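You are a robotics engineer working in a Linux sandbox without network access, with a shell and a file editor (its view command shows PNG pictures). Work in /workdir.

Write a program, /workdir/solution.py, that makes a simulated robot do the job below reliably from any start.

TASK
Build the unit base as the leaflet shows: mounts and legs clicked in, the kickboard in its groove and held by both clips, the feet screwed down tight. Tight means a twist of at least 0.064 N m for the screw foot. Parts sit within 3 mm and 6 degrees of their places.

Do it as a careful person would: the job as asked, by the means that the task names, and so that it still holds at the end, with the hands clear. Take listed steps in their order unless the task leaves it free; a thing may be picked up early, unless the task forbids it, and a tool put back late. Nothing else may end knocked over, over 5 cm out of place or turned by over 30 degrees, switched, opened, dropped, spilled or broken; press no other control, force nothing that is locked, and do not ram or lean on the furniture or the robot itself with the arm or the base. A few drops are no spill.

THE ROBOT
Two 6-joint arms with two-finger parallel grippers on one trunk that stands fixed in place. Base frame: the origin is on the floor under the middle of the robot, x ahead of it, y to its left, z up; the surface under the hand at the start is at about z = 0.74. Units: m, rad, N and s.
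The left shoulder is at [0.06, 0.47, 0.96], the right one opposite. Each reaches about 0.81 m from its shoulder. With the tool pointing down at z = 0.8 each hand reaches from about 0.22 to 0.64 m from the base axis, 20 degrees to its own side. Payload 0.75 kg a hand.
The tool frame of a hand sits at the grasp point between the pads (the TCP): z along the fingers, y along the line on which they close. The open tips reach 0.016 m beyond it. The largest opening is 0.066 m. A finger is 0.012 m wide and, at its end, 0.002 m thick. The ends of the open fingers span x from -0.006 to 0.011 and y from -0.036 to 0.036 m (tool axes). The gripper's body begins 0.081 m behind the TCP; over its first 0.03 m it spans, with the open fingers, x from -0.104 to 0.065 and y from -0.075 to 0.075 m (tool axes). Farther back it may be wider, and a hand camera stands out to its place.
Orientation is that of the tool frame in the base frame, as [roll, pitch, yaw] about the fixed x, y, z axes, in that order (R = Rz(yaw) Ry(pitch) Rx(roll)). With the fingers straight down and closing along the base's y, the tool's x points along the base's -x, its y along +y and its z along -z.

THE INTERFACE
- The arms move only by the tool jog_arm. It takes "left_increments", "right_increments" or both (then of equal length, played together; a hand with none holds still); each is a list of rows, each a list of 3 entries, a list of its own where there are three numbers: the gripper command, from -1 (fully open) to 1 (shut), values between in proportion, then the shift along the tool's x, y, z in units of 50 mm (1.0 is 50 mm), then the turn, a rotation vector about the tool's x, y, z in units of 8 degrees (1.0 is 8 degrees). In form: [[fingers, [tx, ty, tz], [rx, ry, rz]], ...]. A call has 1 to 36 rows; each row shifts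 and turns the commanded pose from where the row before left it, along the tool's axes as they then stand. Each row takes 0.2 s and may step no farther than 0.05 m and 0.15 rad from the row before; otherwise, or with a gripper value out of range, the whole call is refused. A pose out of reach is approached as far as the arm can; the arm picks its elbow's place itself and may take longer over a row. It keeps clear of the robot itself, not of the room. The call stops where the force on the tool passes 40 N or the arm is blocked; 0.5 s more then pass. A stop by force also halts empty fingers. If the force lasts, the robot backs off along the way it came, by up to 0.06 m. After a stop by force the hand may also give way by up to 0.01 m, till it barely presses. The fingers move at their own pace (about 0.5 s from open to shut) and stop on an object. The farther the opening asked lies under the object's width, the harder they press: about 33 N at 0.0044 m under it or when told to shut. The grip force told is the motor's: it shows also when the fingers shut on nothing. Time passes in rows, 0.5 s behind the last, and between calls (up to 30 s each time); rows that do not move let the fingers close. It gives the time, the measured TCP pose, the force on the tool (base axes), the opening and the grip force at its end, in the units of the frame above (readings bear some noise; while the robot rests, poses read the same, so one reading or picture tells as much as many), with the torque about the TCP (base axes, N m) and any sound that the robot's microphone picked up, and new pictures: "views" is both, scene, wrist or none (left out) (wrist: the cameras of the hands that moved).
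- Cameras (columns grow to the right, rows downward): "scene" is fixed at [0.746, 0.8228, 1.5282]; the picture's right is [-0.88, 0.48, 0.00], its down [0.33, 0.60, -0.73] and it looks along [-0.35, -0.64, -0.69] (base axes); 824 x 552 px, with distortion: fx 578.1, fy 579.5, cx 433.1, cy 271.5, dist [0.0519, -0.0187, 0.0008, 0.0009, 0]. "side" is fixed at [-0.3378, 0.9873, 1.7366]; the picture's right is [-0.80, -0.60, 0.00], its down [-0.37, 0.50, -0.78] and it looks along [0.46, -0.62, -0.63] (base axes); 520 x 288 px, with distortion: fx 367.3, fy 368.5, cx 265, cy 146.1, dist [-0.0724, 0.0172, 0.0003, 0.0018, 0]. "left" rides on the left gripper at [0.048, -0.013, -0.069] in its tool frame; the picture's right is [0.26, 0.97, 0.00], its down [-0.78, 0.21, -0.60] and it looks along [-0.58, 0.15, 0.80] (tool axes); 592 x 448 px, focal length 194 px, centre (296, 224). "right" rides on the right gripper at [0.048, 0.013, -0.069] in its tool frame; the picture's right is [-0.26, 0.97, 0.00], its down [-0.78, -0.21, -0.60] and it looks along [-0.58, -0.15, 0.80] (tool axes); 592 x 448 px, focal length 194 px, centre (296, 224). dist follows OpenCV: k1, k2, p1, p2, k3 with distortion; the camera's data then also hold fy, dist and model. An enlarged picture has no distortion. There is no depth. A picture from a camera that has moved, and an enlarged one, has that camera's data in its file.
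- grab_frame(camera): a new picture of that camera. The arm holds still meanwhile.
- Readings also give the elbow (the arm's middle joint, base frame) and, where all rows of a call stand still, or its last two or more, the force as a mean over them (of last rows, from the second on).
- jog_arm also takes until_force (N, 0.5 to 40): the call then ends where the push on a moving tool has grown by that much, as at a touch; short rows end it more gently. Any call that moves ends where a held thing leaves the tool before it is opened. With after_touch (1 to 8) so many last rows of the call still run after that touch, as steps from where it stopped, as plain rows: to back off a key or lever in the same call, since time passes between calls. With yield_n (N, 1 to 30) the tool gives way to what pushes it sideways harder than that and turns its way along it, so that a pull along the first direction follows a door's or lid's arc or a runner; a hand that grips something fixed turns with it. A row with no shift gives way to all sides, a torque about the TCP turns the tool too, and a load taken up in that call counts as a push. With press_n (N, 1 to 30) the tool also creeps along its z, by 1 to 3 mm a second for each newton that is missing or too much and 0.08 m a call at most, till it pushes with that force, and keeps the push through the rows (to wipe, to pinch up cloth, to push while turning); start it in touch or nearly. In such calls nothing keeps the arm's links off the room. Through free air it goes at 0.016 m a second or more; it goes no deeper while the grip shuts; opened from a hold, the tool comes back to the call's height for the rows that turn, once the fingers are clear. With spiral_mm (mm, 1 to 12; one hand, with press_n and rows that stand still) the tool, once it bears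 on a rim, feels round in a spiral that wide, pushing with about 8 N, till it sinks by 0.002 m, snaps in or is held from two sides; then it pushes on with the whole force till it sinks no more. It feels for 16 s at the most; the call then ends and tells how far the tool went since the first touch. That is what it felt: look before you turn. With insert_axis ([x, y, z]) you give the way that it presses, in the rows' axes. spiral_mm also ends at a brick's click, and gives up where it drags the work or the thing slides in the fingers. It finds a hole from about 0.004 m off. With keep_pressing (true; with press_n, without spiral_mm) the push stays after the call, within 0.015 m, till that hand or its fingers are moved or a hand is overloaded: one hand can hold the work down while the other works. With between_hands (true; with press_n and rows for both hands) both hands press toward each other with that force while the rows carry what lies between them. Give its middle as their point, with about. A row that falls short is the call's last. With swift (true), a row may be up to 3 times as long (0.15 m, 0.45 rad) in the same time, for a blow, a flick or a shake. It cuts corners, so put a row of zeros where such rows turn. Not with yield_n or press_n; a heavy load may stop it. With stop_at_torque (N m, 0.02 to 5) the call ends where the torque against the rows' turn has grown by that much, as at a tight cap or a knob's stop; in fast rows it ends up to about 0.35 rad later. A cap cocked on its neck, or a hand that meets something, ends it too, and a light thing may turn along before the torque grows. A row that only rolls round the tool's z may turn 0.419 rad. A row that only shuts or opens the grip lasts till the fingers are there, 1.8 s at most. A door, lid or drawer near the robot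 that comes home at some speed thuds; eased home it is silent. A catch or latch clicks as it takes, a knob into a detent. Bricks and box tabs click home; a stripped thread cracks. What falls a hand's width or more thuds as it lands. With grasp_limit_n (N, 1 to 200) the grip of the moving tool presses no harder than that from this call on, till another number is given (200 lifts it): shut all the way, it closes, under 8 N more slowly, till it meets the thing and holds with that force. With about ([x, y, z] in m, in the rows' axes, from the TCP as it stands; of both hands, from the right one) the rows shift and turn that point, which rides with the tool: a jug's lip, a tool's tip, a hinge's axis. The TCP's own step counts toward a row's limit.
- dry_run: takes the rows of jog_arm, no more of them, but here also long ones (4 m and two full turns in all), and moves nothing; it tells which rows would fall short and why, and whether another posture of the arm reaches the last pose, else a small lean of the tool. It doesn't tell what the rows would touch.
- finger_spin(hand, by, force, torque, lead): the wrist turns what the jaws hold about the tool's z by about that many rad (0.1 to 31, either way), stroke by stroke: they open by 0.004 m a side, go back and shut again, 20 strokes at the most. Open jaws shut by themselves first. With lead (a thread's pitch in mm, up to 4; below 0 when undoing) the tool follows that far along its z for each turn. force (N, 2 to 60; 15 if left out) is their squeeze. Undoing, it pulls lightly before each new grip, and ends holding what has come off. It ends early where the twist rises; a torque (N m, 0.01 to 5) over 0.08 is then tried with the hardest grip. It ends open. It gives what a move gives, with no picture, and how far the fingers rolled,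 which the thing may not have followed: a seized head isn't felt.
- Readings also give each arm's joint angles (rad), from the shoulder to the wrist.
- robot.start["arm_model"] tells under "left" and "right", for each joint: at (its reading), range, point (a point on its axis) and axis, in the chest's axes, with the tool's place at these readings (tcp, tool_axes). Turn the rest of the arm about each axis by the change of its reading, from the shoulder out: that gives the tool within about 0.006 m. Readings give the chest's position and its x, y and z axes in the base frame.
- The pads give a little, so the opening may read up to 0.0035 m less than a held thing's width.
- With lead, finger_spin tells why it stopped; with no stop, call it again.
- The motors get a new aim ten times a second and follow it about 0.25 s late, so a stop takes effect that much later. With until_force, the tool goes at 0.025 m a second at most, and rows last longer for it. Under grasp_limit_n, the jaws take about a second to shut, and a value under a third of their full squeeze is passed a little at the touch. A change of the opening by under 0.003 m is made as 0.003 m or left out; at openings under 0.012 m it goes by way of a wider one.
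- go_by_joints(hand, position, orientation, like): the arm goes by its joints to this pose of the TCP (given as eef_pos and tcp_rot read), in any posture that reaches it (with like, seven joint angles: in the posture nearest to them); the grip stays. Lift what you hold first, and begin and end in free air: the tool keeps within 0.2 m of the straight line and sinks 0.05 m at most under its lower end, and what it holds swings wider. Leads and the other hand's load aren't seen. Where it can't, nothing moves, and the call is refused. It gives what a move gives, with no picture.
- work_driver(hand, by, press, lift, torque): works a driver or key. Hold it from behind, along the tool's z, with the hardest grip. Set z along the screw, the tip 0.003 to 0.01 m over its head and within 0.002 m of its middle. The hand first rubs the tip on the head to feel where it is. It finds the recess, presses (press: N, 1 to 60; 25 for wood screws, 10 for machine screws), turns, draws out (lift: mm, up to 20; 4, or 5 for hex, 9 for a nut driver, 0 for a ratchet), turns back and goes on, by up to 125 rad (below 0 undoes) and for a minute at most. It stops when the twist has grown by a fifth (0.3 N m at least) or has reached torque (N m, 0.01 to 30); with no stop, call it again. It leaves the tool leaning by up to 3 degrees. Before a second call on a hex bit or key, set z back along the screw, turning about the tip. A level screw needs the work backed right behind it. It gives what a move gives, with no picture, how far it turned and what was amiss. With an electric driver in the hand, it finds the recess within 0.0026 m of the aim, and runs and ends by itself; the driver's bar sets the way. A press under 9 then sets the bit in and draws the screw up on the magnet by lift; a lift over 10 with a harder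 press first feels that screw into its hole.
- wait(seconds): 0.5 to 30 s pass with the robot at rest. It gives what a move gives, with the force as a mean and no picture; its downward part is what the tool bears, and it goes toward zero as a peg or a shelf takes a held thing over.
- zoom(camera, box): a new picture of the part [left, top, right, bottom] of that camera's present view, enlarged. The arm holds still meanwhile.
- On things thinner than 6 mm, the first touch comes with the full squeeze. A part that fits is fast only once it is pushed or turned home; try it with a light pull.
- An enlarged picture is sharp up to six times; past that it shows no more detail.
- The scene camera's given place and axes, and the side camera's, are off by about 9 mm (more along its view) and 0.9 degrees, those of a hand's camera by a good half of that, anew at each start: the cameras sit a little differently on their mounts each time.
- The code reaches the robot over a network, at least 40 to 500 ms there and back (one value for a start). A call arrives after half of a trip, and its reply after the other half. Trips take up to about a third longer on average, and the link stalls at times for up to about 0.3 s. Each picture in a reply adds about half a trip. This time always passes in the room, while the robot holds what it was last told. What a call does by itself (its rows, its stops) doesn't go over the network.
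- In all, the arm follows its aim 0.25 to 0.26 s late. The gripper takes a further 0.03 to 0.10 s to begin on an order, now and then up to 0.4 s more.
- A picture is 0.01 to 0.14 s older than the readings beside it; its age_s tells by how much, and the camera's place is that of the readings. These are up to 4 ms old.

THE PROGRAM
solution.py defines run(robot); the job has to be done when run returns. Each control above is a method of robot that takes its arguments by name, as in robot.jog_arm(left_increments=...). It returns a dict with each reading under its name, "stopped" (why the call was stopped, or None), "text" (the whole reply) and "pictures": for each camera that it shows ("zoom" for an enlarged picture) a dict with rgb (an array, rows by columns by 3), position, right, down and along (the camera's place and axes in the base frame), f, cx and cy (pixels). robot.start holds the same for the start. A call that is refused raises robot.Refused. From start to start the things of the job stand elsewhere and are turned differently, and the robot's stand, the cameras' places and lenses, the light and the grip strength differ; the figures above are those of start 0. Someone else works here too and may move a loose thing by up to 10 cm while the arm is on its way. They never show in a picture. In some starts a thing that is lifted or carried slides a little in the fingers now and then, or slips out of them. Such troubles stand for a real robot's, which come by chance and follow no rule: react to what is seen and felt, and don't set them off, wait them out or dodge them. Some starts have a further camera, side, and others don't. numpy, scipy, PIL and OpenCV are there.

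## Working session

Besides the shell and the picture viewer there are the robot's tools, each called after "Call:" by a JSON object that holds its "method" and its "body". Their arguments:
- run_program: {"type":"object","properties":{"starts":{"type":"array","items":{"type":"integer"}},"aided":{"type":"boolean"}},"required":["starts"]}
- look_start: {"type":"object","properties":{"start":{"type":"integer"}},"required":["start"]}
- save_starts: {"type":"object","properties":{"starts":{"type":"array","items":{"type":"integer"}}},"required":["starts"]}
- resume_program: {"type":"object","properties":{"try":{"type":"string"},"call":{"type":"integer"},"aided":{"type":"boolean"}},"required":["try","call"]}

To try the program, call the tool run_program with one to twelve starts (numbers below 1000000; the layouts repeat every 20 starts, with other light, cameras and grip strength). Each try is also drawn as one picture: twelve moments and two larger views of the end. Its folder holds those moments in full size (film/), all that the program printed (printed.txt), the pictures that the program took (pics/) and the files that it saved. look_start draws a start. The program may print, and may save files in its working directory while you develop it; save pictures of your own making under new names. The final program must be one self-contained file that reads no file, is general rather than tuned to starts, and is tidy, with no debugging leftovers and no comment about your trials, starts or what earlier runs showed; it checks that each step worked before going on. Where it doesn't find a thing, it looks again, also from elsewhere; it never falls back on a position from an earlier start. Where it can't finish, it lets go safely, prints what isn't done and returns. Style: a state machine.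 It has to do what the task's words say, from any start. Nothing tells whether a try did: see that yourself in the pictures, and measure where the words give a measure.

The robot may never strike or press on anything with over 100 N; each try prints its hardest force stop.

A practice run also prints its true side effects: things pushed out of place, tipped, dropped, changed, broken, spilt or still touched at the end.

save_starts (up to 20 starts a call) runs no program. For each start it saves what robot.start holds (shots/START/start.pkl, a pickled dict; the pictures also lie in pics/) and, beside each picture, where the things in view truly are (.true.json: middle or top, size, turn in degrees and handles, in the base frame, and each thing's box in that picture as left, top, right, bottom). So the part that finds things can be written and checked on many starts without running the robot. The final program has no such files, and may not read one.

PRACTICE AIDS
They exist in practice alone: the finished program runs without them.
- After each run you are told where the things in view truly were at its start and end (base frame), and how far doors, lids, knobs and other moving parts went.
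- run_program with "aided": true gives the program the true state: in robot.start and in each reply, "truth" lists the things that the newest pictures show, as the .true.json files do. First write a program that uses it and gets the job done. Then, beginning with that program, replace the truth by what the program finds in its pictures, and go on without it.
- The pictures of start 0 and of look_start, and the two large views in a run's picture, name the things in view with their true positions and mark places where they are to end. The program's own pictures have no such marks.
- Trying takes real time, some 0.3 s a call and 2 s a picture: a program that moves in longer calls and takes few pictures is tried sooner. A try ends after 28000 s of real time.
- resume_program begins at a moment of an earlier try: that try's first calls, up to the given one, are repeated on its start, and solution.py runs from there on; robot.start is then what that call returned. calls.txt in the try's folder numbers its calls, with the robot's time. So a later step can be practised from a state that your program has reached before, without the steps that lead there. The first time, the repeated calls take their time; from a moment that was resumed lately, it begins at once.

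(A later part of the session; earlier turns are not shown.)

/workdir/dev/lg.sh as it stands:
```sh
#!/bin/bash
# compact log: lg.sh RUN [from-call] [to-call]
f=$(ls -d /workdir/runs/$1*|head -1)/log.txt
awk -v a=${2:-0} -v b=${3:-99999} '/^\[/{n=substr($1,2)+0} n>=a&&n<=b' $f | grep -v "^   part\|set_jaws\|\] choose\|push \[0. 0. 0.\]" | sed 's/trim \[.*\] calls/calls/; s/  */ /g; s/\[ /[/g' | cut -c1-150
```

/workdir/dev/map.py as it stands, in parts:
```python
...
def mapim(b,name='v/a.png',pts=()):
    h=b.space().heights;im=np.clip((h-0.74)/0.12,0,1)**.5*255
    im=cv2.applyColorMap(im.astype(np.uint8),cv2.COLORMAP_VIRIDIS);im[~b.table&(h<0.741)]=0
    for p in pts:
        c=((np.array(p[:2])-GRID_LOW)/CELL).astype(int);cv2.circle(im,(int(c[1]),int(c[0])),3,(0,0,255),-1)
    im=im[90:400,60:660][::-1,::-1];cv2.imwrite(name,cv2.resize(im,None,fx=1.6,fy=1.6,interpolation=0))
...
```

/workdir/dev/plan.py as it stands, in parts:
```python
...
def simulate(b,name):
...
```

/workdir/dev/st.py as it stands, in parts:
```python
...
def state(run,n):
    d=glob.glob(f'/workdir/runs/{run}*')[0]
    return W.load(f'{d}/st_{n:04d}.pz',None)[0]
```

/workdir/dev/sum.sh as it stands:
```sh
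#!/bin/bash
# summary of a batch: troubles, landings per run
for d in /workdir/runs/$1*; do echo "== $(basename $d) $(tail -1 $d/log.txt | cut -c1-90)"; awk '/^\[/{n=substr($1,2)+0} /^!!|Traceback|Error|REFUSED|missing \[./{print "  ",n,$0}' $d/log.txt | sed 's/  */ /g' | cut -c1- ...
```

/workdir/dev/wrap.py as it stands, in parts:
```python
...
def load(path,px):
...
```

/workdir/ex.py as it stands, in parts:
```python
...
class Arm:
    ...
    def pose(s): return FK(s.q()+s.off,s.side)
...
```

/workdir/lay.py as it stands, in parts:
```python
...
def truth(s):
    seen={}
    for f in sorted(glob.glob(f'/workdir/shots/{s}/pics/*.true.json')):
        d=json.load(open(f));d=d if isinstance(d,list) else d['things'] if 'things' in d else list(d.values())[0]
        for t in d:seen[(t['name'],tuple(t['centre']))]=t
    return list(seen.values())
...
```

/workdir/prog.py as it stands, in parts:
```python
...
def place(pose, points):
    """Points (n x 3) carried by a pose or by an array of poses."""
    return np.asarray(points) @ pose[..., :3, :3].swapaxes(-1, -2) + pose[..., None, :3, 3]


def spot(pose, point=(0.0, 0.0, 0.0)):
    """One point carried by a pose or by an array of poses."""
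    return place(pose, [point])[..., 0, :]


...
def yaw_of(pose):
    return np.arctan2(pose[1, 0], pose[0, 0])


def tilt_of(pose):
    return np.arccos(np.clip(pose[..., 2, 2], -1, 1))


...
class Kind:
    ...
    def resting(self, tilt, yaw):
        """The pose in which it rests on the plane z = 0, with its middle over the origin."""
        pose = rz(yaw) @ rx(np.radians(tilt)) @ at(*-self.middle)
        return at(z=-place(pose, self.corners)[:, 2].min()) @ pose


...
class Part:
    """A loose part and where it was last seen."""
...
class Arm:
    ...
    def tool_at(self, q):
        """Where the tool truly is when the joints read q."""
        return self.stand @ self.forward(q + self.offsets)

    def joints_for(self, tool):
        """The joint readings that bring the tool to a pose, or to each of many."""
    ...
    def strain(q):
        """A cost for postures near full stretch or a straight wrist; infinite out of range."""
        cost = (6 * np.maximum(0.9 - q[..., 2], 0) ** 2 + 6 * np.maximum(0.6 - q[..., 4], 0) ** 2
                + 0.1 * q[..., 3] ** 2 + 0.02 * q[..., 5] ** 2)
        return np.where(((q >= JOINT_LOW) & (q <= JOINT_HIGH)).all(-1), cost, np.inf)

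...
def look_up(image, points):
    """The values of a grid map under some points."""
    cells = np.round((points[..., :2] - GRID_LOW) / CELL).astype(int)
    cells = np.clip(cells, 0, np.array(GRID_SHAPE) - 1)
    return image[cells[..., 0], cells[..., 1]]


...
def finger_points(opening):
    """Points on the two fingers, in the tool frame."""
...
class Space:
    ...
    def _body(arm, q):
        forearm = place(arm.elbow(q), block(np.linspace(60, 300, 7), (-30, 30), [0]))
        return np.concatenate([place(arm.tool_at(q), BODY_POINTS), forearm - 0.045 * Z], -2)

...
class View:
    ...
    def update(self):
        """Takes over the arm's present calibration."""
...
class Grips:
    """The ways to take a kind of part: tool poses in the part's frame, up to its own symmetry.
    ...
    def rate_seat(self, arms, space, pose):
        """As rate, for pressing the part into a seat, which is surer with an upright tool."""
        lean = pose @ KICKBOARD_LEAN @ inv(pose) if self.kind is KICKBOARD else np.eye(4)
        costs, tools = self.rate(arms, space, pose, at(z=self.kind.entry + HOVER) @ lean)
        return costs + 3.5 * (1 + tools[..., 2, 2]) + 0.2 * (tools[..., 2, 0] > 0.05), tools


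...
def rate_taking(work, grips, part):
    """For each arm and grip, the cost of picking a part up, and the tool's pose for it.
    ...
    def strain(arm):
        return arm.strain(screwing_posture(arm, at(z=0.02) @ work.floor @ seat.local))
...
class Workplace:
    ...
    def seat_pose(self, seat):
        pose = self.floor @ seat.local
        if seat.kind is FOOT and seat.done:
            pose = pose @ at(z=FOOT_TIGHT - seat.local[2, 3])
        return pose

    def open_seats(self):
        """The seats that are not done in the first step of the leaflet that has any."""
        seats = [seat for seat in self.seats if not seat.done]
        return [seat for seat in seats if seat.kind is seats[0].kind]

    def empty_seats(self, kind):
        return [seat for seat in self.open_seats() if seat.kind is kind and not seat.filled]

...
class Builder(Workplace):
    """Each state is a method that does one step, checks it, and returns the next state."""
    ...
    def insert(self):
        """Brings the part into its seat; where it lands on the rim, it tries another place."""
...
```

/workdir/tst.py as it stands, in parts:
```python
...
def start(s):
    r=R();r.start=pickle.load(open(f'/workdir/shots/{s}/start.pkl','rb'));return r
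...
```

```bash
cd /workdir && bash dev/sum.sh 039; bash dev/lg.sh 039_start210 560 820 | grep -v "settle\|reach \|push" | cut -c1-170
```

```text
== 039_start202 done 15/15 troubles 1 calls 1565 t 2871 real 2599 cpu 147
 98 missing []
 1396 !! make_room: there is no way to take a foot to its seat
 1404 missing []
== 039_start210 done 7/15 troubles 10 calls 814 t 1636 real 1361 cpu 210
 98 missing []
 625 !! examine: the leg is out of reach
 643 !! make_room: there is no way to take a leg to its seat
 650 missing []
 666 !! make_room: there is no way to take a leg to its seat
 673 missing []
 689 !! make_room: there is no way to take a leg to its seat
 696 missing []
 712 !! make_room: there is no way to take a leg to its seat
 719 missing []
 735 !! make_room: there is no way to take a leg to its seat
 742 missing []
 758 !! examine: the leg is out of reach
 775 !! make_room: there is no way to take a leg to its seat
 782 missing []
 798 !! examine: the leg is out of reach
 814 !! make_room: there is no way to take a leg to its seat
== 039_start213 done 15/15 troubles 0 calls 1500 t 2595 real 2314 cpu 132
 98 missing []
== 039_start214 done 15/15 troubles 0 calls 1774 t 3584 real 3100 cpu 168
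 98 missing []
 977 missing []
== 039_start218 done 15/15 troubles 0 calls 1628 t 2749 real 2434 cpu 145
 98 missing []
 1059 missing []
== 039_start219 done 15/15 troubles 0 calls 1470 t 2572 real 2285 cpu 133
 98 missing []
[564 t1016 r848 c93] carry right leg at [384. -149. 758.] tilt 89 lean 40/49 w 0.036 -> station tilt 0[-90. 10. 0.]
 fit f0569_54_carry_leg 166 0.98 d [0.1 0.9 0.7] [-0.4 -0.7 -0.1]
 fit f0570_55_carry_floor 167 1.00 d [0.5 0.4 -0.3] [0.1 -0.1 -0. ]
[570 t1028 r859 c93] set_down 
 height 0.4 xy [0.2 -0.1] F [-5.1 -6. 2.4]
[573 t1033 r864 c93] release 
[577 t1038 r868 c93] examine left leg at [395. 54. 758.] tilt 0 lean 0/0 w 0.032 -> seat[100. -68. 4.]
 fit f0587_56_examine_leg 389 0.95 d [-1.9 0.6 0. ] [0. -0. -0.5]
 fit f0587_57_examine_leg 316 0.77 d [1.8 0.7 -0. ] [-0.1 -0. 1.2]
[587 t1060 r882 c94] pick left leg at [397. 53. 758.] tilt 0 lean 0/0 w 0.032 -> seat[100. -68. 4.]
 fit f0593_58_pick_leg 150 0.99 d [0.2 -0.3 -0.3] [0. 0. -0.2]
[600 t1081 r895 c95] carry left leg at [397. 53. 757.] tilt 0 lean 0/0 w 0.032 -> seat[100. -68. 4.]
 fit f0605_59_carry_leg 119 0.99 d [0.4 0.1 1.2] [-0.3 0.1 -0.1]
 fit f0606_60_carry_floor 211 1.00 d [-0.2 -0.3 -0.4] [0. -0. -0.]
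 fit f0607_61_carry_mount 181 1.00 d [0. -0.1 -0.3] [-0. 0. 0.]
[607 t1088 r904 c95] insert 
 height 0.8 xy [0.5 -0.6] F [0.1 -0.3 3.4]
[612 t1097 r911 c95] press 
 * 615 ['heard: snap'] None
[615 t1101 r916 c95] release 
[619 t1106 r920 c95] check 
 fit f0625_62_check_floor 197 1.00 d [-0.1 0.2 -0.2] [-0. 0. -0.]
 fit f0625_63_check_leg 109 1.00 d [-0.5 -0.4 -0.5] [0.1 -0.2 -1.4]
[625 t1113 r926 c97] examine right leg at [662. -196. 758.] tilt 89 lean 40/40 w 0.036 -> station tilt 89[-224. 11. 0.]
 fit f0635_64_examine_leg 408 0.91 d [0. -0.4 -0.3] [0. 0. -1.1]
 fit f0635_65_examine_leg 338 0.76 d [0. -0.4 0.3] [-0. 0. 0.]
!! examine: the leg is out of reach
[635 t1137 r941 c100] recover 
[640 t1149 r947 c100] find_floor 
 fit f0643_66_find_floor_floor 273 1.00 d [-0.7 0.6 0.1] [0.1 0. 0. ]
 floor [413. 141.3 758. ] 84.9
[643 t1158 r955 c102] make_room 
[643 t1158 r961 c107] make_room 
!! make_room: there is no way to take a leg to its seat
[643 t1158 r964 c110] recover 
[647 t1178 r975 c110] find_floor 
 fit f0650_67_find_floor_floor 208 0.98 d [0.8 -0.7 -0.9] [-0.2 -0. 0. ]
 floor [413.7 142.1 758. ] 84.9
[650 t1187 r980 c110] survey 
 missing []
[666 t1220 r1011 c118] make_room 
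[666 t1220 r1016 c123] make_room 
!! make_room: there is no way to take a leg to its seat
[666 t1220 r1019 c125] recover 
[670 t1242 r1030 c125] find_floor 
 fit f0673_68_find_floor_floor 285 0.99 d [0.2 0.1 -0.7] [0. 0.1 -0.1]
 floor [413.6 142.3 758. ] 84.8
[673 t1250 r1035 c126] survey 
 missing []
[689 t1286 r1067 c133] make_room 
[689 t1286 r1073 c138] make_room 
!! make_room: there is no way to take a leg to its seat
[689 t1286 r1076 c141] recover 
[693 t1308 r1087 c141] find_floor 
 fit f0696_69_find_floor_floor 253 1.00 d [-0.1 -0. -0.3] [0.1 -0.1 0. ]
 floor [413.7 142.3 758. ] 84.9
[696 t1315 r1092 c141] survey 
 missing []
[712 t1350 r1123 c148] make_room 
[712 t1350 r1128 c153] make_room 
!! make_room: there is no way to take a leg to its seat
[712 t1350 r1131 c156] recover 
[716 t1372 r1143 c156] find_floor 
 fit f0719_70_find_floor_floor 229 0.99 d [-0.2 -0.1 -0.3] [-0. 0.1 -0. ]
 floor [413.7 142.1 758. ] 84.8
[719 t1379 r1148 c156] survey 
 missing []
[735 t1411 r1177 c163] make_room 
[735 t1411 r1182 c168] make_room 
!! make_room: there is no way to take a leg to its seat
[735 t1411 r1185 c171] recover 
[739 t1432 r1195 c171] find_floor 
 fit f0742_71_find_floor_floor 231 1.00 d [-0.4 0.8 -0.1] [-0.1 0. -0. ]
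 floor [412.9 141.7 758. ] 84.8
[742 t1441 r1202 c171] survey 
 missing []
[758 t1480 r1236 c178] examine right leg at [662. -196. 759.] tilt 89 lean 40/40 w 0.036 -> station tilt 89[-224. 10. 0.]
 fit f0767_72_examine_leg 359 0.88 d [-0. -0.9 0.7] [0. 0.1 -15.3]
 fit f0767_73_examine_leg 304 0.76 d [0.1 -1.1 -0.7] [-0. 0.1 -2.9]
!! examine: the leg is out of reach
[767 t1503 r1251 c181] recover 
[772 t1517 r1258 c181] find_floor 
 fit f0775_74_find_floor_floor 240 1.00 d [0.2 -0.7 -0.8] [-0. -0. 0.1]
 floor [413.6 141.9 758. ] 84.9
[775 t1526 r1265 c183] make_room 
[775 t1526 r1270 c188] make_room 
!! make_room: there is no way to take a leg to its seat
[775 t1526 r1273 c191] recover 
[779 t1546 r1286 c191] find_floor 
 fit f0782_75_find_floor_floor 195 1.00 d [0.8 0. -0.8] [0.2 0.3 -0.1]
 floor [413.6 142.6 758. ] 84.8
[782 t1553 r1291 c191] survey 
 missing []
[798 t1593 r1323 c198] examine right leg at [662. -196. 758.] tilt 89 lean 40/40 w 0.036 -> station tilt 90[-225. 11. -0.]
 fit f0806_76_examine_leg 314 0.93 d [-0.3 -0.4 0.2] [0.1 -0.1 -4.8]
 fit f0806_77_examine_leg 253 0.76 d [0. -0.2 -0.2] [-0.1 -0.1 10.5]
!! examine: the leg is out of reach
[806 t1613 r1338 c201] recover 
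[811 t1628 r1347 c201] find_floor 
 fit f0814_78_find_floor_floor 257 1.00 d [-0.6 -0.1 -0.7] [0. -0. 0.1]
 floor [413.7 142.1 758. ] 84.9
[814 t1636 r1354 c203] make_room 
[814 t1636 r1359 c208] make_room 
!! make_room: there is no way to take a leg to its seat
[814 t1636 r1361 c210] recover 
done 7/15 troubles 10 calls 814 t 1636 real 1361 cpu 210
```

```bash
cd /workdir && grep -n "kickboard\|true_up\|drag_floor \|tighten $\|height" runs/039_start219/log.txt | sed -n '/examine left kickboard\|examine right kickboard/,$p' | grep -v "height" | cut -c1-170 | head -70
```

```text
371:[742 t1346 r1103 c107] examine left kickboard at [418. 324. 745.] tilt 0 lean 0/0 w 0.016 -> seat[   0. -112.   -5.]
372:   fit f0750_85_examine_kickboard 369 0.89 d [-0.   0.  -0.6] [-0.1 -0.   0.1]
373:[750 t1360 r1113 c108] pick left kickboard at [418. 324. 744.] tilt 0 lean 0/0 w 0.016 -> seat[   0. -112.   -5.]
375:   fit f0755_86_pick_kickboard 107 0.95 d [ 1.  -0.6 -0.1] [ 0.  0. -0.]
379:[761 t1378 r1127 c108] carry left kickboard at [418. 324. 744.] tilt 0 lean 0/0 w 0.016 -> seat[   0. -112.   -5.]
380:   fit f0766_87_carry_kickboard 88 1.00 d [-0.  -0.4  0.9] [-0.1  2.1  0.2]
387:[779 t1407 r1158 c109] true_up 
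394:   fit f0795_91_check_kickboard 309 0.97 d [-1.1 -1.8 -2. ] [ 0.8  0.3 -0.2]
398:   fit f0801_92_regrip_kickboard 93 0.84 d [-1.9  0.2 -0.1] [ 0.4 -0.1 -0.2]
402:[806 t1454 r1195 c110] true_up 
409:   fit f0819_94_check_kickboard 275 0.93 d [-1.3 -0.8 -0.2] [0. 0. 0.]
508:[989 t1760 r1445 c120] tighten 
560:[1123 t1980 r1643 c124] tighten 
614:[1248 t2188 r1863 c127] tighten 
676:[1376 t2410 r2101 c131] tighten 
703:   fit f1466_80_check_kickboard 206 0.98 d [-0.5  0.7 -0.9] [0.1 0.  0.1]
```

```bash
cd /workdir && export OMP_NUM_THREADS=1 && ls runs/039_start210/st_06* && cat dev/map.py | head -30 && python3 dev/map.py 039_start210 643 && cat > dev/far2.py <<'E'
import sys; sys.path.insert(0,'/workdir')
from dev.st import *
b=state('039_start210',int(sys.argv[1]))
part=[p for p in b.parts if p.kind is LEG][0]
print(spot(part.pose,LEG.middle),part.pose[:3,2],[a.offsets*1e3 for a in b.arms])
space=b.space(without=[part]);arm=b.arms[1]
for nip in(False,True):
    g=Grips(LEG,nip);tools=part.pose@TURNS[:,None]@g.tools
    q=arm.joints_for(tools);s=arm.strain(q);s2=arm.strain(arm.joints_for(LIFT@tools))
    ok=np.isfinite(s)&(tools[...,2,2]<-0.4);print('reach',ok.sum(),'with lift',(ok&np.isfinite(s2)).sum())
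    rows=[]
    for i,j in np.argwhere(ok):
        fingers,body=place(arm.tool_at(q[i,j]),finger_points(g.openings[j])),space._body(arm,q[i,j])
        rows.append((i*10,np.degrees(np.arccos(-tools[i,j,2,2])).round(),spot(g.tools[j],PAD)[2]*1e3,g.openings[j]*1e3,q[i,j,2],arm.joints_for(LIFT@tools[i,j])[2],space.gap(fingers,2)*1e3,space.gap(body,12)*1e3))
    rows=np.array(rows);rows=rows[(rows[:,6]>-3)&(rows[:,7]>-15)];print(rows[:40])
E
python3 dev/far2.py 643
```

```text
runs/039_start210/st_0600.pz
runs/039_start210/st_0607.pz
runs/039_start210/st_0619.pz
runs/039_start210/st_0625.pz
runs/039_start210/st_0635.pz
runs/039_start210/st_0643.pz
runs/039_start210/st_0650.pz
runs/039_start210/st_0666.pz
runs/039_start210/st_0673.pz
runs/039_start210/st_0689.pz
runs/039_start210/st_0696.pz
import sys; sys.path.insert(0,'/workdir')
from dev.st import *
def mapim(b,name='v/a.png',pts=()):
    h=b.space().heights;im=np.clip((h-0.74)/0.12,0,1)**.5*255
    im=cv2.applyColorMap(im.astype(np.uint8),cv2.COLORMAP_VIRIDIS);im[~b.table&(h<0.741)]=0
    for p in pts:
        c=((np.array(p[:2])-GRID_LOW)/CELL).astype(int);cv2.circle(im,(int(c[1]),int(c[0])),3,(0,0,255),-1)
    im=im[90:400,60:660][::-1,::-1];cv2.imwrite(name,cv2.resize(im,None,fx=1.6,fy=1.6,interpolation=0))
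if __name__=='__main__':
    b=state(sys.argv[1],int(sys.argv[2]));mapim(b)
    print('floor',spot(b.floor)*1e3,np.degrees(yaw_of(b.floor)))
    for p in b.parts: print(p.kind.name,(spot(p.pose,p.kind.middle)*1e3).round(0),p.pose[:3,2].round(2))
    print([int(s.filled)+int(s.done) for s in b.seats])
floor [412.99 141.33 758.  ] 84.88635715510684
foot [ 578. -376.  758.] [-0.  0.  1.]
foot [ 385. -247.  758.] [0. 0. 1.]
foot [ 661. -327.  758.] [-0.  0.  1.]
foot [ 343. -332.  758.] [0. 0. 1.]
kickboard [514. 328. 787.] [-0.   -0.01  1.  ]
leg [ 703. -184.  758.] [0.96 0.29 0.  ]
clip [386. 570. 749.] [-0.  0.  1.]
clip [338. 424. 749.] [ 0. -0.  1.]
[2, 2, 2, 2, 0, 2, 2, 2, 0, 0, 0, 0, 0, 0, 0]
[ 0.7  -0.18  0.76] [0.96 0.29 0.  ] [array([ 10.68,  -3.54,  -2.1 , -17.33,  36.9 ,  56.61]), array([ 15.87,   2.85,   5.09, -34.46, -12.86, -13.49])]
reach 16 with lift 16
[[ 80.    41.    42.    50.     0.79   0.82   2.02 -11.81]
 [ 80.    41.    44.57  50.     0.76   0.79  -0.99 -14.82]
 [ 90.    40.    42.    50.     0.85   0.87   6.59  -2.56]
 [ 90.    40.    44.57  50.     0.82   0.84   3.53  -5.63]
 [260.    41.    42.    50.     0.74   0.77   2.02  -3.06]
 [270.    40.    42.    50.     0.8    0.82   6.59   3.07]
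 [270.    40.    44.57  50.     0.77   0.79   3.53   0.01]
 [280.    41.    42.    50.     0.84   0.86   2.98   3.7 ]
 [280.    41.    44.57  50.     0.81   0.83  -0.05   0.67]
 [290.    44.    42.    50.     0.86   0.88  -1.23   3.56]]
reach 16 with lift 16
[[ 80.    41.    42.    50.     0.79   0.82   2.02 -11.81]
 [ 80.    41.    44.57  50.     0.76   0.79  -0.99 -14.82]
 [ 90.    40.    42.    50.     0.85   0.87   6.59  -2.56]
 [ 90.    40.    44.57  50.     0.82   0.84   3.53  -5.63]
 [260.    41.    42.    50.     0.74   0.77   2.02  -3.06]
 [270.    40.    42.    50.     0.8    0.82   6.59   3.07]
 [270.    40.    44.57  50.     0.77   0.79   3.53   0.01]
 [280.    41.    42.    50.     0.84   0.86   2.98   3.7 ]
 [280.    41.    44.57  50.     0.81   0.83  -0.05   0.67]
 [290.    44.    42.    50.     0.86   0.88  -1.23   3.56]]
```

View /workdir/v/a.png

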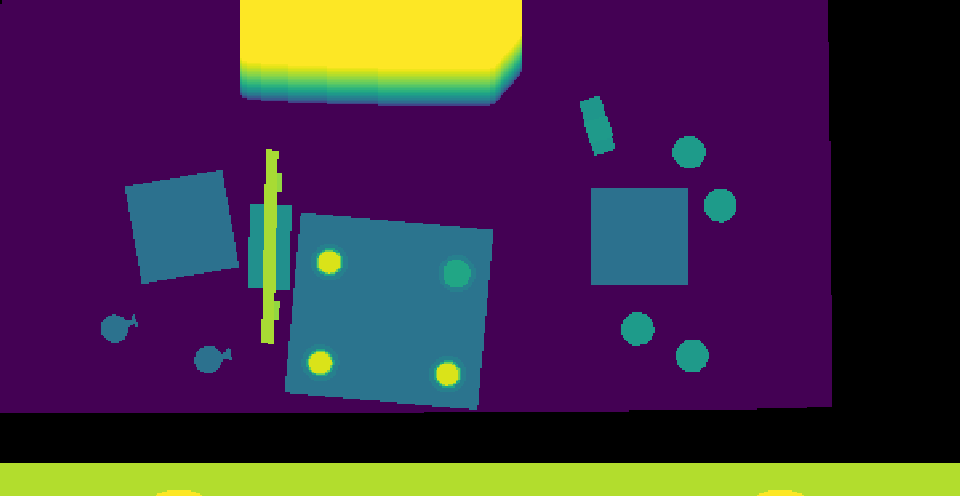

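```bash
cd /workdir && export OMP_NUM_THREADS=1 && cat dev/plan.py lay.py; python3 - <<'E'
import lay,numpy as np
for s in range(20):
    T=lay.truth(s);f=[t for t in T if t['name']=='unit floor'][0]
    far=lambda n,sg:sorted([round(float(np.hypot(t['centre'][0]-0.06,t['centre'][1]-0.47*sg)),3) for t in T if t['name']==n])[-2:]
    print(s,np.round(f['centre'][:2],3),f['yaw'],'leg',far('unit leg',-1),'foot',far('screw foot',-1),'mount',far('leg mount',1),'clip',far('kickboard clip',1),'kb',far('kickboard',1),[(int(t['tilt'])) for t in T if t['name'] in('screw foot','leg mount')])
E
```

```text
import sys; sys.path.insert(0,'/workdir')
from dev.st import *
import os
def simulate(b,name):
    out=[];t0=time.time()
    lean=lambda T:np.degrees(np.arccos(np.clip(-T[2,2],-1,1)))+.5
    state=b.choose
    for it in range(70):
        try: state=state()
        except Trouble as t: out.append('STUCK '+str(t));break
        n=state.__name__
        if n=='finish':break
        if n=='make_room': out.append('ROOM'+'n'*b.nipping)
        elif n=='drag_floor': sh=b.drag[1];b.floor=at(*sh)@b.floor;out.append('SHIFT(%d,%d)'%tuple(sh[:2]*1e3));state=b.choose
        elif n=='tighten': t=b.pending.pop();t.done=True;out[-1]+='r%d'%(1e3*min(norm((spot(b.seat_pose(t))-a.shoulder)[:2]) for a in b.arms));state=b.choose
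        elif n=='examine':
            p=b.move.part;kind=p.kind;seats=b.empty_seats(kind);m=plan_move(b,[p],seats) if seats else plan_aside(b,p);b.move=None
            T=m.part.pose@inv(m.held);sw=abs(np.degrees(np.arcsin(T[2,1])))
            out.append('%s%s%d%s/%d%s'%(kind.name[0].upper(),m.arm.side[0],lean(T),'s%d'%sw if sw>12 else '',lean(b.floor@m.goal@inv(m.held)),'' if m.seat else '>'+'%d'%(np.degrees(tilt_of(m.goal))+.5)+'t'*bool(place(m.goal,kind.corners)[:,2].min()<-.01))+'N'*bool(m.opening-m.width<0.01))
            if m.seat: m.seat.filled=True;m.seat.done=kind is not FOOT;b.parts.remove(m.part);b.hindered=b.nipping=False
            else: m.part.pose=b.floor@m.goal
            state=b.choose
        elif n!='choose': out.append(n);break
    print(name,'%.0fs'%(time.time()-t0),' '.join(out),flush=True)
if __name__=='__main__':
  for s in sys.argv[1:]:
    if ':' in s: b=state(s.split(':')[0],int(s.split(':')[1]));b.move=b.doubt=None;b.pending=[]
    else:
        s=int(s);d=pickle.load(open(f'dev/w{s}.pkl','rb'));b=Builder(start(s%20));b.__dict__.update(d);K={k.name:k for k in KINDS}
        b.parts=[Part(K[n],p) for n,p in d['parts']]
    simulate(b,s)
import json,glob,pickle,numpy as np
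def truth(s):
    seen={}
    for f in sorted(glob.glob(f'/workdir/shots/{s}/pics/*.true.json')):
        d=json.load(open(f));d=d if isinstance(d,list) else d['things'] if 'things' in d else list(d.values())[0]
        for t in d:seen[(t['name'],tuple(t['centre']))]=t
    return list(seen.values())
if __name__=='__main__':
  for s in range(20):
    st=pickle.load(open(f'shots/{s}/start.pkl','rb'));T=truth(s)
    b=[t for t in T if t['name']=='unit floor'][0]
    legs=[t for t in T if t['name']=='unit leg']
    f=lambda t:'(%d,%d,%d y%d t%d)'%(*(np.array(t['centre'])*1e3),t['yaw'],t['tilt'])
    print(s,len(T),st['chest position'],'' if np.allclose(st['chest axes'],np.eye(3)) else st['chest axes'],f(b),'L',*map(f,legs))
0 [0.391 0.105] -90.0 leg [0.544, 0.636] foot [0.469, 0.61] mount [0.508, 0.508] clip [0.212, 0.326] kb [0.371] [0, 0, 0, 0, 0, 0, 0, 0]
1 [0.385 0.063] -91.0 leg [0.504, 0.542] foot [0.631, 0.674] mount [0.453, 0.454] clip [0.249, 0.293] kb [0.445] [0, 0, 0, 0, 0, 0, 0, 0]
2 [ 0.51  -0.053] -87.0 leg [0.429, 0.606] foot [0.416, 0.522] mount [0.533, 0.641] clip [0.3, 0.356] kb [0.47] [0, 0, 0, 0, 0, 0, 0, 10]
3 [0.379 0.066] -87.0 leg [0.475, 0.627] foot [0.588, 0.682] mount [0.435, 0.575] clip [0.177, 0.238] kb [0.4] [0, 0, 0, 0, 0, 0, 0, 0]
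4 [ 0.385 -0.044] -92.0 leg [0.423, 0.539] foot [0.563, 0.649] mount [0.448, 0.676] clip [0.207, 0.292] kb [0.449] [0, 0, 0, 0, 0, 0, 0, 0]
5 [0.458 0.101] -90.0 leg [0.524, 0.661] foot [0.515, 0.606] mount [0.486, 0.594] clip [0.284, 0.361] kb [0.463] [0, 0, 0, 0, 0, 0, 0, 0]
6 [0.4   0.016] -91.0 leg [0.5, 0.618] foot [0.43, 0.571] mount [0.429, 0.552] clip [0.241, 0.268] kb [0.431] [0, 0, 0, 0, 0, 0, 0, 0]
7 [0.435 0.013] -91.0 leg [0.458, 0.641] foot [0.531, 0.582] mount [0.508, 0.644] clip [0.226, 0.287] kb [0.438] [0, 0, 0, 0, 0, 0, 0, 0]
8 [0.361 0.108] -92.0 leg [0.478, 0.639] foot [0.395, 0.604] mount [0.545, 0.607] clip [0.189, 0.195] kb [0.353] [0, 0, 0, 0, 0, 0, 0, 0]
9 [0.481 0.057] -89.0 leg [0.577, 0.647] foot [0.627, 0.636] mount [0.543, 0.647] clip [0.267, 0.322] kb [0.505] [0, 0, 0, 0, 0, 0, 0, 0]
10 [0.5   0.101] 81.0 leg [0.604, 0.705] foot [0.527, 0.619] mount [0.541, 0.654] clip [0.29, 0.348] kb [0.48] [0, 0, 0, 0, 0, 0, 0, 0]
11 [0.458 0.11 ] -87.0 leg [0.612, 0.736] foot [0.654, 0.683] mount [0.592, 0.687] clip [0.265, 0.36] kb [0.467] [0, 0, 0, 0, 0, 0, 0, 0]
12 [0.424 0.122] -89.0 leg [0.577, 0.629] foot [0.547, 0.606] mount [0.489, 0.632] clip [0.242, 0.271] kb [0.392] [0, 52, 0, 0, 0, 0, 0, 0]
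13 [0.432 0.016] 177.0 leg [0.497, 0.548] foot [0.582, 0.61] mount [0.453, 0.534] clip [0.252, 0.255] kb [0.482] [0, 0, 0, 0, 0, 0, 0, 0]
14 [0.482 0.107] -86.0 leg [0.538, 0.617] foot [0.467, 0.592] mount [0.653, 0.655] clip [0.265, 0.286] kb [0.383] [0, 11, 0, 0, 0, 0, 0, 0]
15 [0.412 0.004] -94.0 leg [0.462, 0.539] foot [0.558, 0.624] mount [0.602, 0.604] clip [0.245, 0.318] kb [0.475] [0, 0, 0, 0, 0, 0, 0, 0]
16 [0.433 0.024] -90.0 leg [0.429, 0.545] foot [0.674, 0.679] mount [0.459, 0.683] clip [0.312, 0.333] kb [0.481] [0, 0, 0, 0, 0, 0, 0, 0]
17 [0.413 0.066] -93.0 leg [0.526, 0.708] foot [0.492, 0.644] mount [0.518, 0.584] clip [0.308, 0.322] kb [0.454] [0, 0, 0, 0, 0, 0, 0, 0]
18 [ 0.492 -0.046] -86.0 leg [0.429, 0.593] foot [0.47, 0.598] mount [0.459, 0.679] clip [0.228, 0.357] kb [0.503] [0, 0, 0, 0, 0, 0, 0, 0]
19 [0.477 0.108] -96.0 leg [0.515, 0.619] foot [0.509, 0.521] mount [0.494, 0.577] clip [0.222, 0.37] kb [0.39] [0, 0, 0, 52, 0, 0, 0, 0]
```

```bash
cd /workdir && export OMP_NUM_THREADS=1 && ls dev/w*.pkl && cat > dev/stress.py <<'E'
import sys; sys.path.insert(0,'/workdir')
from dev.st import *
from dev.plan import simulate
import os
BASES=[int(os.path.basename(f)[1:-4]) for f in sorted(glob.glob('/workdir/dev/w[0-9]*.pkl'))]
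def make(seed):
    r=np.random.default_rng(seed);s=BASES[seed%len(BASES)]
    d=pickle.load(open(f'dev/w{s}.pkl','rb'));b=Builder(start(s%20));b.__dict__.update(d);K={k.name:k for k in KINDS}
    b.parts=[Part(K[n],p) for n,p in d['parts']]
    for p in b.parts:
        k=p.kind;mid=spot(p.pose,k.middle)
        if k is KICKBOARD or look_up(b.ground,mid)>TABLE+0.005 or (k is FOOT and tilt_of(p.pose)>0.1): continue
        space=b.space(without=[p]);sh=b.arms[0 if k in(MOUNT,CLIP) else 1].shoulder
        tilt=r.choice([0,90,90,90]) if k is LEG else r.choice([0,0,0,0,0,52]) if k is FOOT else 0
        for _ in range(200):
            xy=mid[:2]+r.uniform(-0.06,0.06,2);pose=at(*xy,TABLE)@k.resting(tilt,r.uniform(0,6.28))
            c=place(pose,k.corners);c=np.vstack([c,(c+c.mean(0))/2]);c[:,2]=TABLE+0.001
            if norm(xy-sh[:2])<(0.74 if k is LEG else 0.7) and xy[0]<0.73 and space.gap(c,12)>0 and look_up(ndimage.binary_erosion(b.table,iterations=6),c).all(): p.pose=pose;break
    return b,s
if __name__=='__main__':
    for seed in eval(sys.argv[1]):
        b,s=make(seed);simulate(b,f'{seed}({s})')
E
(timeout 560 python3 dev/stress.py "range(0,40,2)" > v/s0.txt 2>&1 &) ; timeout 560 python3 dev/stress.py "range(1,40,2)" > v/s1.txt 2>&1; sleep 5; cat v/s0.txt v/s1.txt | cut -c1-330
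```

```text
dev/w0.pkl
dev/w101.pkl
dev/w102.pkl
dev/w106.pkl
dev/w109.pkl
dev/w110.pkl
dev/w111.pkl
dev/w112.pkl
dev/w113.pkl
dev/w114.pkl
dev/w118.pkl
dev/w119.pkl
0(0) 44s Ml0/0 SHIFT(-25,20) Ml0/0 Ml0/0 Ml10/10 Lr15/15>90 Ll30/60>0 Ll0/0 Lr20s19/10>90t Lr40/50>0t Lr0/0 Lr31/60>0 Ll0/0 Lr15/15>90t Lr30/60>0 Ll10/10 SHIFT(-7,-52) SHIFT(-5,-55) Kl0/0 Cl0/0 Cl20/20 Fr0/0r447 Fr0/0r544 Fr32/20r419 Fr24s23/40r522
2(102) 28s Ml0/0 SHIFT(-37,7) SHIFT(-35,5) Ml20/20 Ml40/40 Ml10/10>0 Mr10/10 Lr0/0 Lr10/10 Lr10/10 Lr10/0>90t Lr30/60>0 Ll20/20 SHIFT(-42,0) SHIFT(-45,0) Kl0/0 Cl0/0 Cl0/0>0 Cr10/10 Fr0/0r398 Fr0/0r511 Fr10/10r467 Fr22/30r552
4(109) 34s Ml0/0 SHIFT(-37,-12) SHIFT(-35,-15) Ml0/0 Ml10/10 Ml20/20>0 Mr10/10 Lr10/10 Lr20s19/0>90t Lr30/60>0 Ll0/0 Lr15/15>90t Lr30/60>0 Ll0/0 Lr10/10>90t Lr40/50>0t Lr10/10 SHIFT(-40,-35) Kl0/0 Cl0/0 Cl20/20 Fr0/0r545 Fr30/30r444 Fr32/20r439 Fr40/40r543
6(111) 59s Ml0/0 SHIFT(-45,10) SHIFT(-45,10) Ml0/0 Ml10/10 Ml30/30 Lr31/60>0t Lr0/0 Lr0/0>90t Ll40/50>0 Ll0/0 Lr30/60>0 Ll0/0 ROOM ROOMn Fr30/30>0t Lr43s42/10>90tN Ll40/50>0 Ll10/10 SHIFT(-10,-35) SHIFT(-10,-35) SHIFT(0,-40) Kl0/0 Cl0/0 Cl20/20 Fr0/0r444 Fr0/0r546 Fr30/30r419 Fr40/40r515
8(113) 40s Ml0/0 SHIFT(-20,10) Ml10/10 Ml10/10 Ml0/0>0 Mr10/10 Lr0/0>90 Lr30/60>0t Lr0/0 Lr0/0>90t Lr30/60>0 Ll0/0 Lr10/0>90t Lr30/60>0 Ll10/10 Lr10/0>90t Lr30/60>0t Lr10/10 SHIFT(-60,-5) Kl0/0 Cl0/0 Cl0/0 Fr0/0r447 Fr0/0r552 Fr20/20r425 Fr30/30r556
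10(118) 36s Ml0/0 SHIFT(-30,15) Ml20/20 Ml40/40 Ml20/20>0 Mr10/10 Lr0/0 Lr31/60>0 Lr10/10 Lr0/10>90 Ll41/50>0t Ll0/0 SHIFT(-35,0) Lr20/22>90t Lr30/60>0 Ll10/10 SHIFT(-65,0) Kl0/0 Cl0/0 Cl20/20>0t Cl20/20>0 Cr10/10 Fr0/0r405 Fr0/0r519 Fr20/20r465 Fr22/30r549
12(0) 34s Ml0/0 SHIFT(-25,20) Ml0/0 Ml0/0 Ml10/10 Lr0/0 Lr41/50>0 Ll0/0 Lr0/0>90t Lr30/60>0 Ll0/0 Lr10/0>90t Lr30/60>0 Ll10/10 SHIFT(-7,-52) SHIFT(-5,-55) Kl0/0 Cl0/0 ROOM ROOMn STUCK there is no way to take a clip to its seat
14(102) 29s Ml0/0 SHIFT(-60,15) Ml30/30 Ml20/20>0 Mr0/0 Ml20/20>0 Mr10/10 Lr0/0 Lr10/10 Lr40/50>0 Ll10/10 SHIFT(-35,0) Lr10/0>90t Lr30/60>0 Ll10/10 SHIFT(-65,-5) Kl0/0 Cl0/0 Cl20/20>0 Cr10/10 Fr0/0r396 Fr0/0r509 Fr10/10r469 Fr22/30r554
16(109) 30s Ml0/0 SHIFT(-30,-20) SHIFT(-30,-20) Ml0/0 Ml20/20 Ml30/30>0 Mr10/10 Lr10/10 Lr31/60>0 Ll0/0 Lr30/60>0 Ll10/10 Lr20/20>90t Lr30/60>0t Lr10/10 SHIFT(-50,-25) Kl0/0 Cl0/0 Cl20/20 Fr0/0r545 Fr0/0r438 Fr20/20r448 Fr40/40r547
18(111) 33s Ml0/0 SHIFT(-45,10) SHIFT(-45,10) Ml0/0 Ml10/10 Ml30/30 Lr40/40 Lr30/60>0t Lr0/0 Lr30/60>0 Ll0/0 Lr10/0>90t Ll40/50>0 Ll0/0 SHIFT(-10,-55) SHIFT(-10,-55) Kl0/0 Cl0/0 Cl20/20 Fr0/0r444 Fr20/20r546 Fr32/20r419 Fr40/40r515
20(113) 26s Ml0/0 SHIFT(-20,10) Ml10/10 Ml10/10 Ml0/0>0 Mr10/10 Lr0/0 Lr10/10 Lr31/60>0 Ll0/0 Lr0/0>90t Lr30/60>0 Ll10/10 SHIFT(-60,-5) Kl0/0 Cl0/0 Cl20/20 Fr0/0r447 Fr0/0r552 Fr42/10r425 Fr19s15/40r556
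22(118) 39s Ml0/0 SHIFT(-50,15) Ml10/10 Ml40/40 Ml10/10>0 Mr10/10 Lr10/10 Lr30/60>0 Lr0/0 Lr0/10>90t Lr30/60>0 Ll0/0 Lr0/10>90t Lr30/60>0 Ll10/10 SHIFT(-40,0) SHIFT(-40,0) Kl0/0 Cl0/0 Cl20/20>0 Cr0/0 Fr0/0r405 Fr0/0r519 Fr10/10r465 Fr30/30r549
24(0) 32s Ml0/0 SHIFT(-25,20) Ml0/0 Ml0/0 Ml10/10 Lr0/0 Lr30/60>0 Ll0/0 Lr31/60>0 Ll0/0 Lr20/20>90t Ll30/60>0 Ll10/10 SHIFT(-7,-52) SHIFT(-5,-55) Kl0/0 Cl0/0 Cl10/10 Fr0/0r447 Fr0/0r544 Fr20/20r419 Fr0/0>0 Fl0/0r522
26(102) 42s Ml0/0 SHIFT(-30,15) Ml0/0>0t Mr0/0 Ml20/20>0 Mr20/20 Ml30/30 Lr0/0 Lr20/20 Lr10/0>90t Lr30/60>0t Ll0/0 Lr0/0>90t SHIFT(-40,0) ROOM SHIFT(20,0) Lr30/60>0 Ll20/20 SHIFT(-55,-2) SHIFT(-55,0) Kl0/0 Cl0/0 Cl20/20>0 Cr10/10 Fr0/0r398 Fr0/0r511 Fr34s15/20r467 Fr8/60r552
1(101) 30s Ml0/0 Ml0/0 Ml0/0 Ml30/30 Lr0/0 Lr31/60>0 Ll0/0 Lr0/0>90t Lr30/60>0 Ll0/0 Lr0/0>90t Lr30/60>0 Lr10/10 SHIFT(-40,-35) Kl0/0 Cl0/0 Cl10/10 Fr0/0r547 Fr0/0r456 Fr30/30r409 Fr40/40r516
3(106) 34s Ml0/0 Ml0/0 Ml10/10 Ml0/0>0 Mr10/10 Lr20s20/0>90 Ll40/50>0t Ll0/0 Lr0/0 Lr10/10 Lr22/20>90t Lr30/60>0 Ll0/0 SHIFT(-30,-10) Kl0/0 Cl0/0 Cl20/20>0 Cr0/0 Fr0/0r446 Fr0/0r545 Fr20/20r436 Fr0/0>0 Fl0/0r542
5(110) 39s Ml0/0 SHIFT(-40,20) SHIFT(-40,20) Ml0/0 Ml0/0 Ml20/20 Lr50/50>0 Ll0/0 Lr30/60>0 Ll0/0 Lr30/60>0 Ll0/0 Lr0/0>90t Ll40/50>0 Ll10/10 SHIFT(-45,5) Kl0/0 Cl0/0 Cl10/10 Fr10/10r458 Fr32/20r564 Fr0/0>0t Fl20/20r457 Fr25/15>90t Fl40/50r316
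7(112) 41s Ml0/0 SHIFT(-40,15) Ml0/0 Ml0/0 Ml20/20 Lr30/60>0 Ll0/0 Lr30/60>0 Ll0/0 Lr20s19/0>90t Lr30/60>0 Ll0/0 Lr10/0>90t Ll40/50>0 Ll10/10 SHIFT(-15,-62) SHIFT(-15,-65) Kl0/0 Cl0/0 Cl20/20>0 Cr20/20 Fr0/0r443 Fr20/20r423 Fr23/30r545 Fr19s15/40r520
9(114) 31s Ml0/0 SHIFT(-15,20) Ml0/0 Ml20/20 Ml30/30 Lr10/10 Lr31/60>0 Ll0/0 Lr0/0>90t Lr30/60>0 Ll0/0 Ll0/0>90 Ll40/50 SHIFT(-38,-40) SHIFT(-37,-42) SHIFT(-35,-45) Kl0/0 Cl0/0 Cl20/20>0 Cr0/0 Fr10/10r545 Fr0/0r435 Fr32/20r433 Fr40/40r522
11(119) 36s Ml0/0 SHIFT(-50,10) SHIFT(-50,10) Ml0/0 Ml0/0 Ml10/10 Lr0/0 Lr30/60>0 Ll0/0 Lr10/0>90t Lr30/60>0 Ll0/0 Lr20s20/0>90t Lr40/50>0t Ll10/10 SHIFT(-12,-42) SHIFT(-10,-45) Kl0/0 Cl0/0 Cl0/0 Fr0/0r471 Fr0/0r547 Fr30/30r398 Fr2/50r518
13(101) 30s Ml0/0 Ml0/0 Ml0/0 Ml30/30 Lr0/0 Lr10/10 Lr30/60>0 Ll0/0 Lr10/10>90t Lr30/60>0 Ll0/0 SHIFT(-40,-35) Kl0/0 Cl0/0 Cl10/10 Fr0/0r547 Fr24s23/40r409 Fr40/40r456 Fr12/60r516
15(106) 37s Ml0/0 Ml0/0 Ml10/10 Ml0/0>0 Mr10/10 Lr0/0 Lr30/60>0t Lr10/10 Lr10/10>90t Lr30/60>0 Ll0/0 Lr20/20>90t Lr30/60>0 Ll0/0 SHIFT(-30,-10) Kl0/0 Cl10/10 Cl20/20>0 Cr0/0 Fr0/0r446 Fr10/10r545 Fr32/20r436 Fr0/0>0 Fl0/0r542
17(110) 43s Ml0/0 SHIFT(-40,20) SHIFT(-40,20) Ml0/0 Ml0/0 Ml10/10 Ll30/60>0 Ll0/0 Ll31/60>0 Ll0/0 Lr30/60>0 Ll0/0 ROOM Lr39s37/10>90tN Ll30/60>0 Ll10/10 SHIFT(-45,5) Kl0/0 Cl0/0 Cl0/0 Fr10/10r458 Fr20/20r564 Fr0/0>0t Fl20/20r457 Fr32/20>0t Fl20/20r316
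19(112) 34s Ml0/0 SHIFT(-40,15) Ml0/0 Ml0/0 Ml20/20 Lr20/20 Ll15/15>90 Ll30/60>0 Ll0/0 Lr31/60>0 Ll0/0 Lr0/0>90t Ll40/50>0 Ll10/10 SHIFT(-15,-62) SHIFT(-15,-65) Kl0/0 Cl0/0 Cl20/20 Fr0/0r443 Fr10/10r545 Fr20/20r423 Fr19s15/40r520
21(114) 23s Ml0/0 SHIFT(-25,20) Ml0/0 Ml30/30 Ml30/30 Lr10/10 Ll30/30 Lr30/60>0 Ll0/0 Lr41/50>0 Ll0/0 SHIFT(-34,-40) SHIFT(-35,-40) SHIFT(-35,-40) Kl0/0 Cl0/0 Cl20/20 Fr0/0r547 Fr10/10r439 Fr20/20r425 Fr40/40r514
23(119) 36s Ml0/0 SHIFT(-50,10) SHIFT(-50,10) Ml0/0 Ml0/0 Ml10/10 Lr0/0 Lr20/20 Lr10/0>90t Ll30/60>0 Ll0/0 Lr0/0>90t Ll30/60>0 Ll0/0 SHIFT(-12,-42) SHIFT(-10,-45) Kl0/0 Cl0/0 Cl0/0 Fr0/0r471 Fr0/0r547 Fr30/30r398 Fr2/50r518
25(101) 42s Ml0/0 Ml0/0 Ml0/0 Ml30/30 Lr0/10>90 Lr40/50>0t Lr0/0 Lr30/60>0 Ll0/0 Lr0/0>90t Lr30/60>0 Ll0/0 Lr20s19/0>90t Lr30/60>0t Lr10/10 SHIFT(-40,-35) Kl0/0 Cl0/0 Cl10/10 Fr0/0r547 Fr10/10r456 Fr20/20r409 Fr40/40r516
27(106) 42s Ml0/0 Ml0/0 Ml10/10 Ml0/0>0 Mr10/10 Lr0/0 Lr18/15>90t Lr30/60>0 Ll0/0 Lr0/0>90t Lr30/60>0 Ll0/0 Lr22/20>90t Lr30/60>0t Lr10/10 SHIFT(-30,-10) Kl0/0 Cl0/0 Cl20/20 Fr0/0r446 Fr0/0r545 Fr36s23/20r436 Fr40/40r542
```

```bash
cd /workdir && export OMP_NUM_THREADS=1 && pgrep -fa stress; cat > dev/s12.py <<'E'
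import sys; sys.path.insert(0,'/workdir')
from dev.stress import *
from dev.map import mapim
b,s=make(int(sys.argv[1]));simulate(b,'x');mapim(b)
import pickle
for p in b.parts: print(p.kind.name,(spot(p.pose,p.kind.middle)*1e3).round(0),np.degrees(yaw_of(p.pose)).round())
print(spot(b.floor),[int(s.filled) for s in b.seats])
seats=b.empty_seats(b.open_seats()[0].kind);kind=seats[0].kind;parts=[p for p in b.parts if p.kind is kind]
g=Grips(kind);space=b.space(without=parts)
for p in parts: c=rate_taking(b,g,p)[0];print('take',np.isfinite(c).sum(1),c.min(1))
for t in seats: c=g.rate_seat(b.arms,space,b.seat_pose(t))[0];print('put',np.isfinite(c).sum(1),c.min(1))
E
python3 dev/s12.py 12
```

```text
x 33s Ml0/0 SHIFT(-25,20) Ml0/0 Ml0/0 Ml10/10 Lr0/0 Lr41/50>0 Ll0/0 Lr0/0>90t Lr30/60>0 Ll0/0 Lr10/0>90t Lr30/60>0 Ll10/10 SHIFT(-7,-52) SHIFT(-5,-55) Kl0/0 Cl0/0 ROOM ROOMn STUCK there is no way to take a clip to its seat
foot [ 661. -244.  758.] 65.0
foot [ 499. -410.  758.] -119.0
foot [ 305. -381.  758.] 93.0
foot [ 283. -261.  758.] 168.0
clip [207. 330. 748.] 45.0
[0.35 0.02 0.76] [1, 1, 1, 1, 1, 1, 1, 1, 1, 1, 0, 0, 0, 0, 0]
take [0 0] [inf inf]
put [12 59] [0.44 0.16]
```

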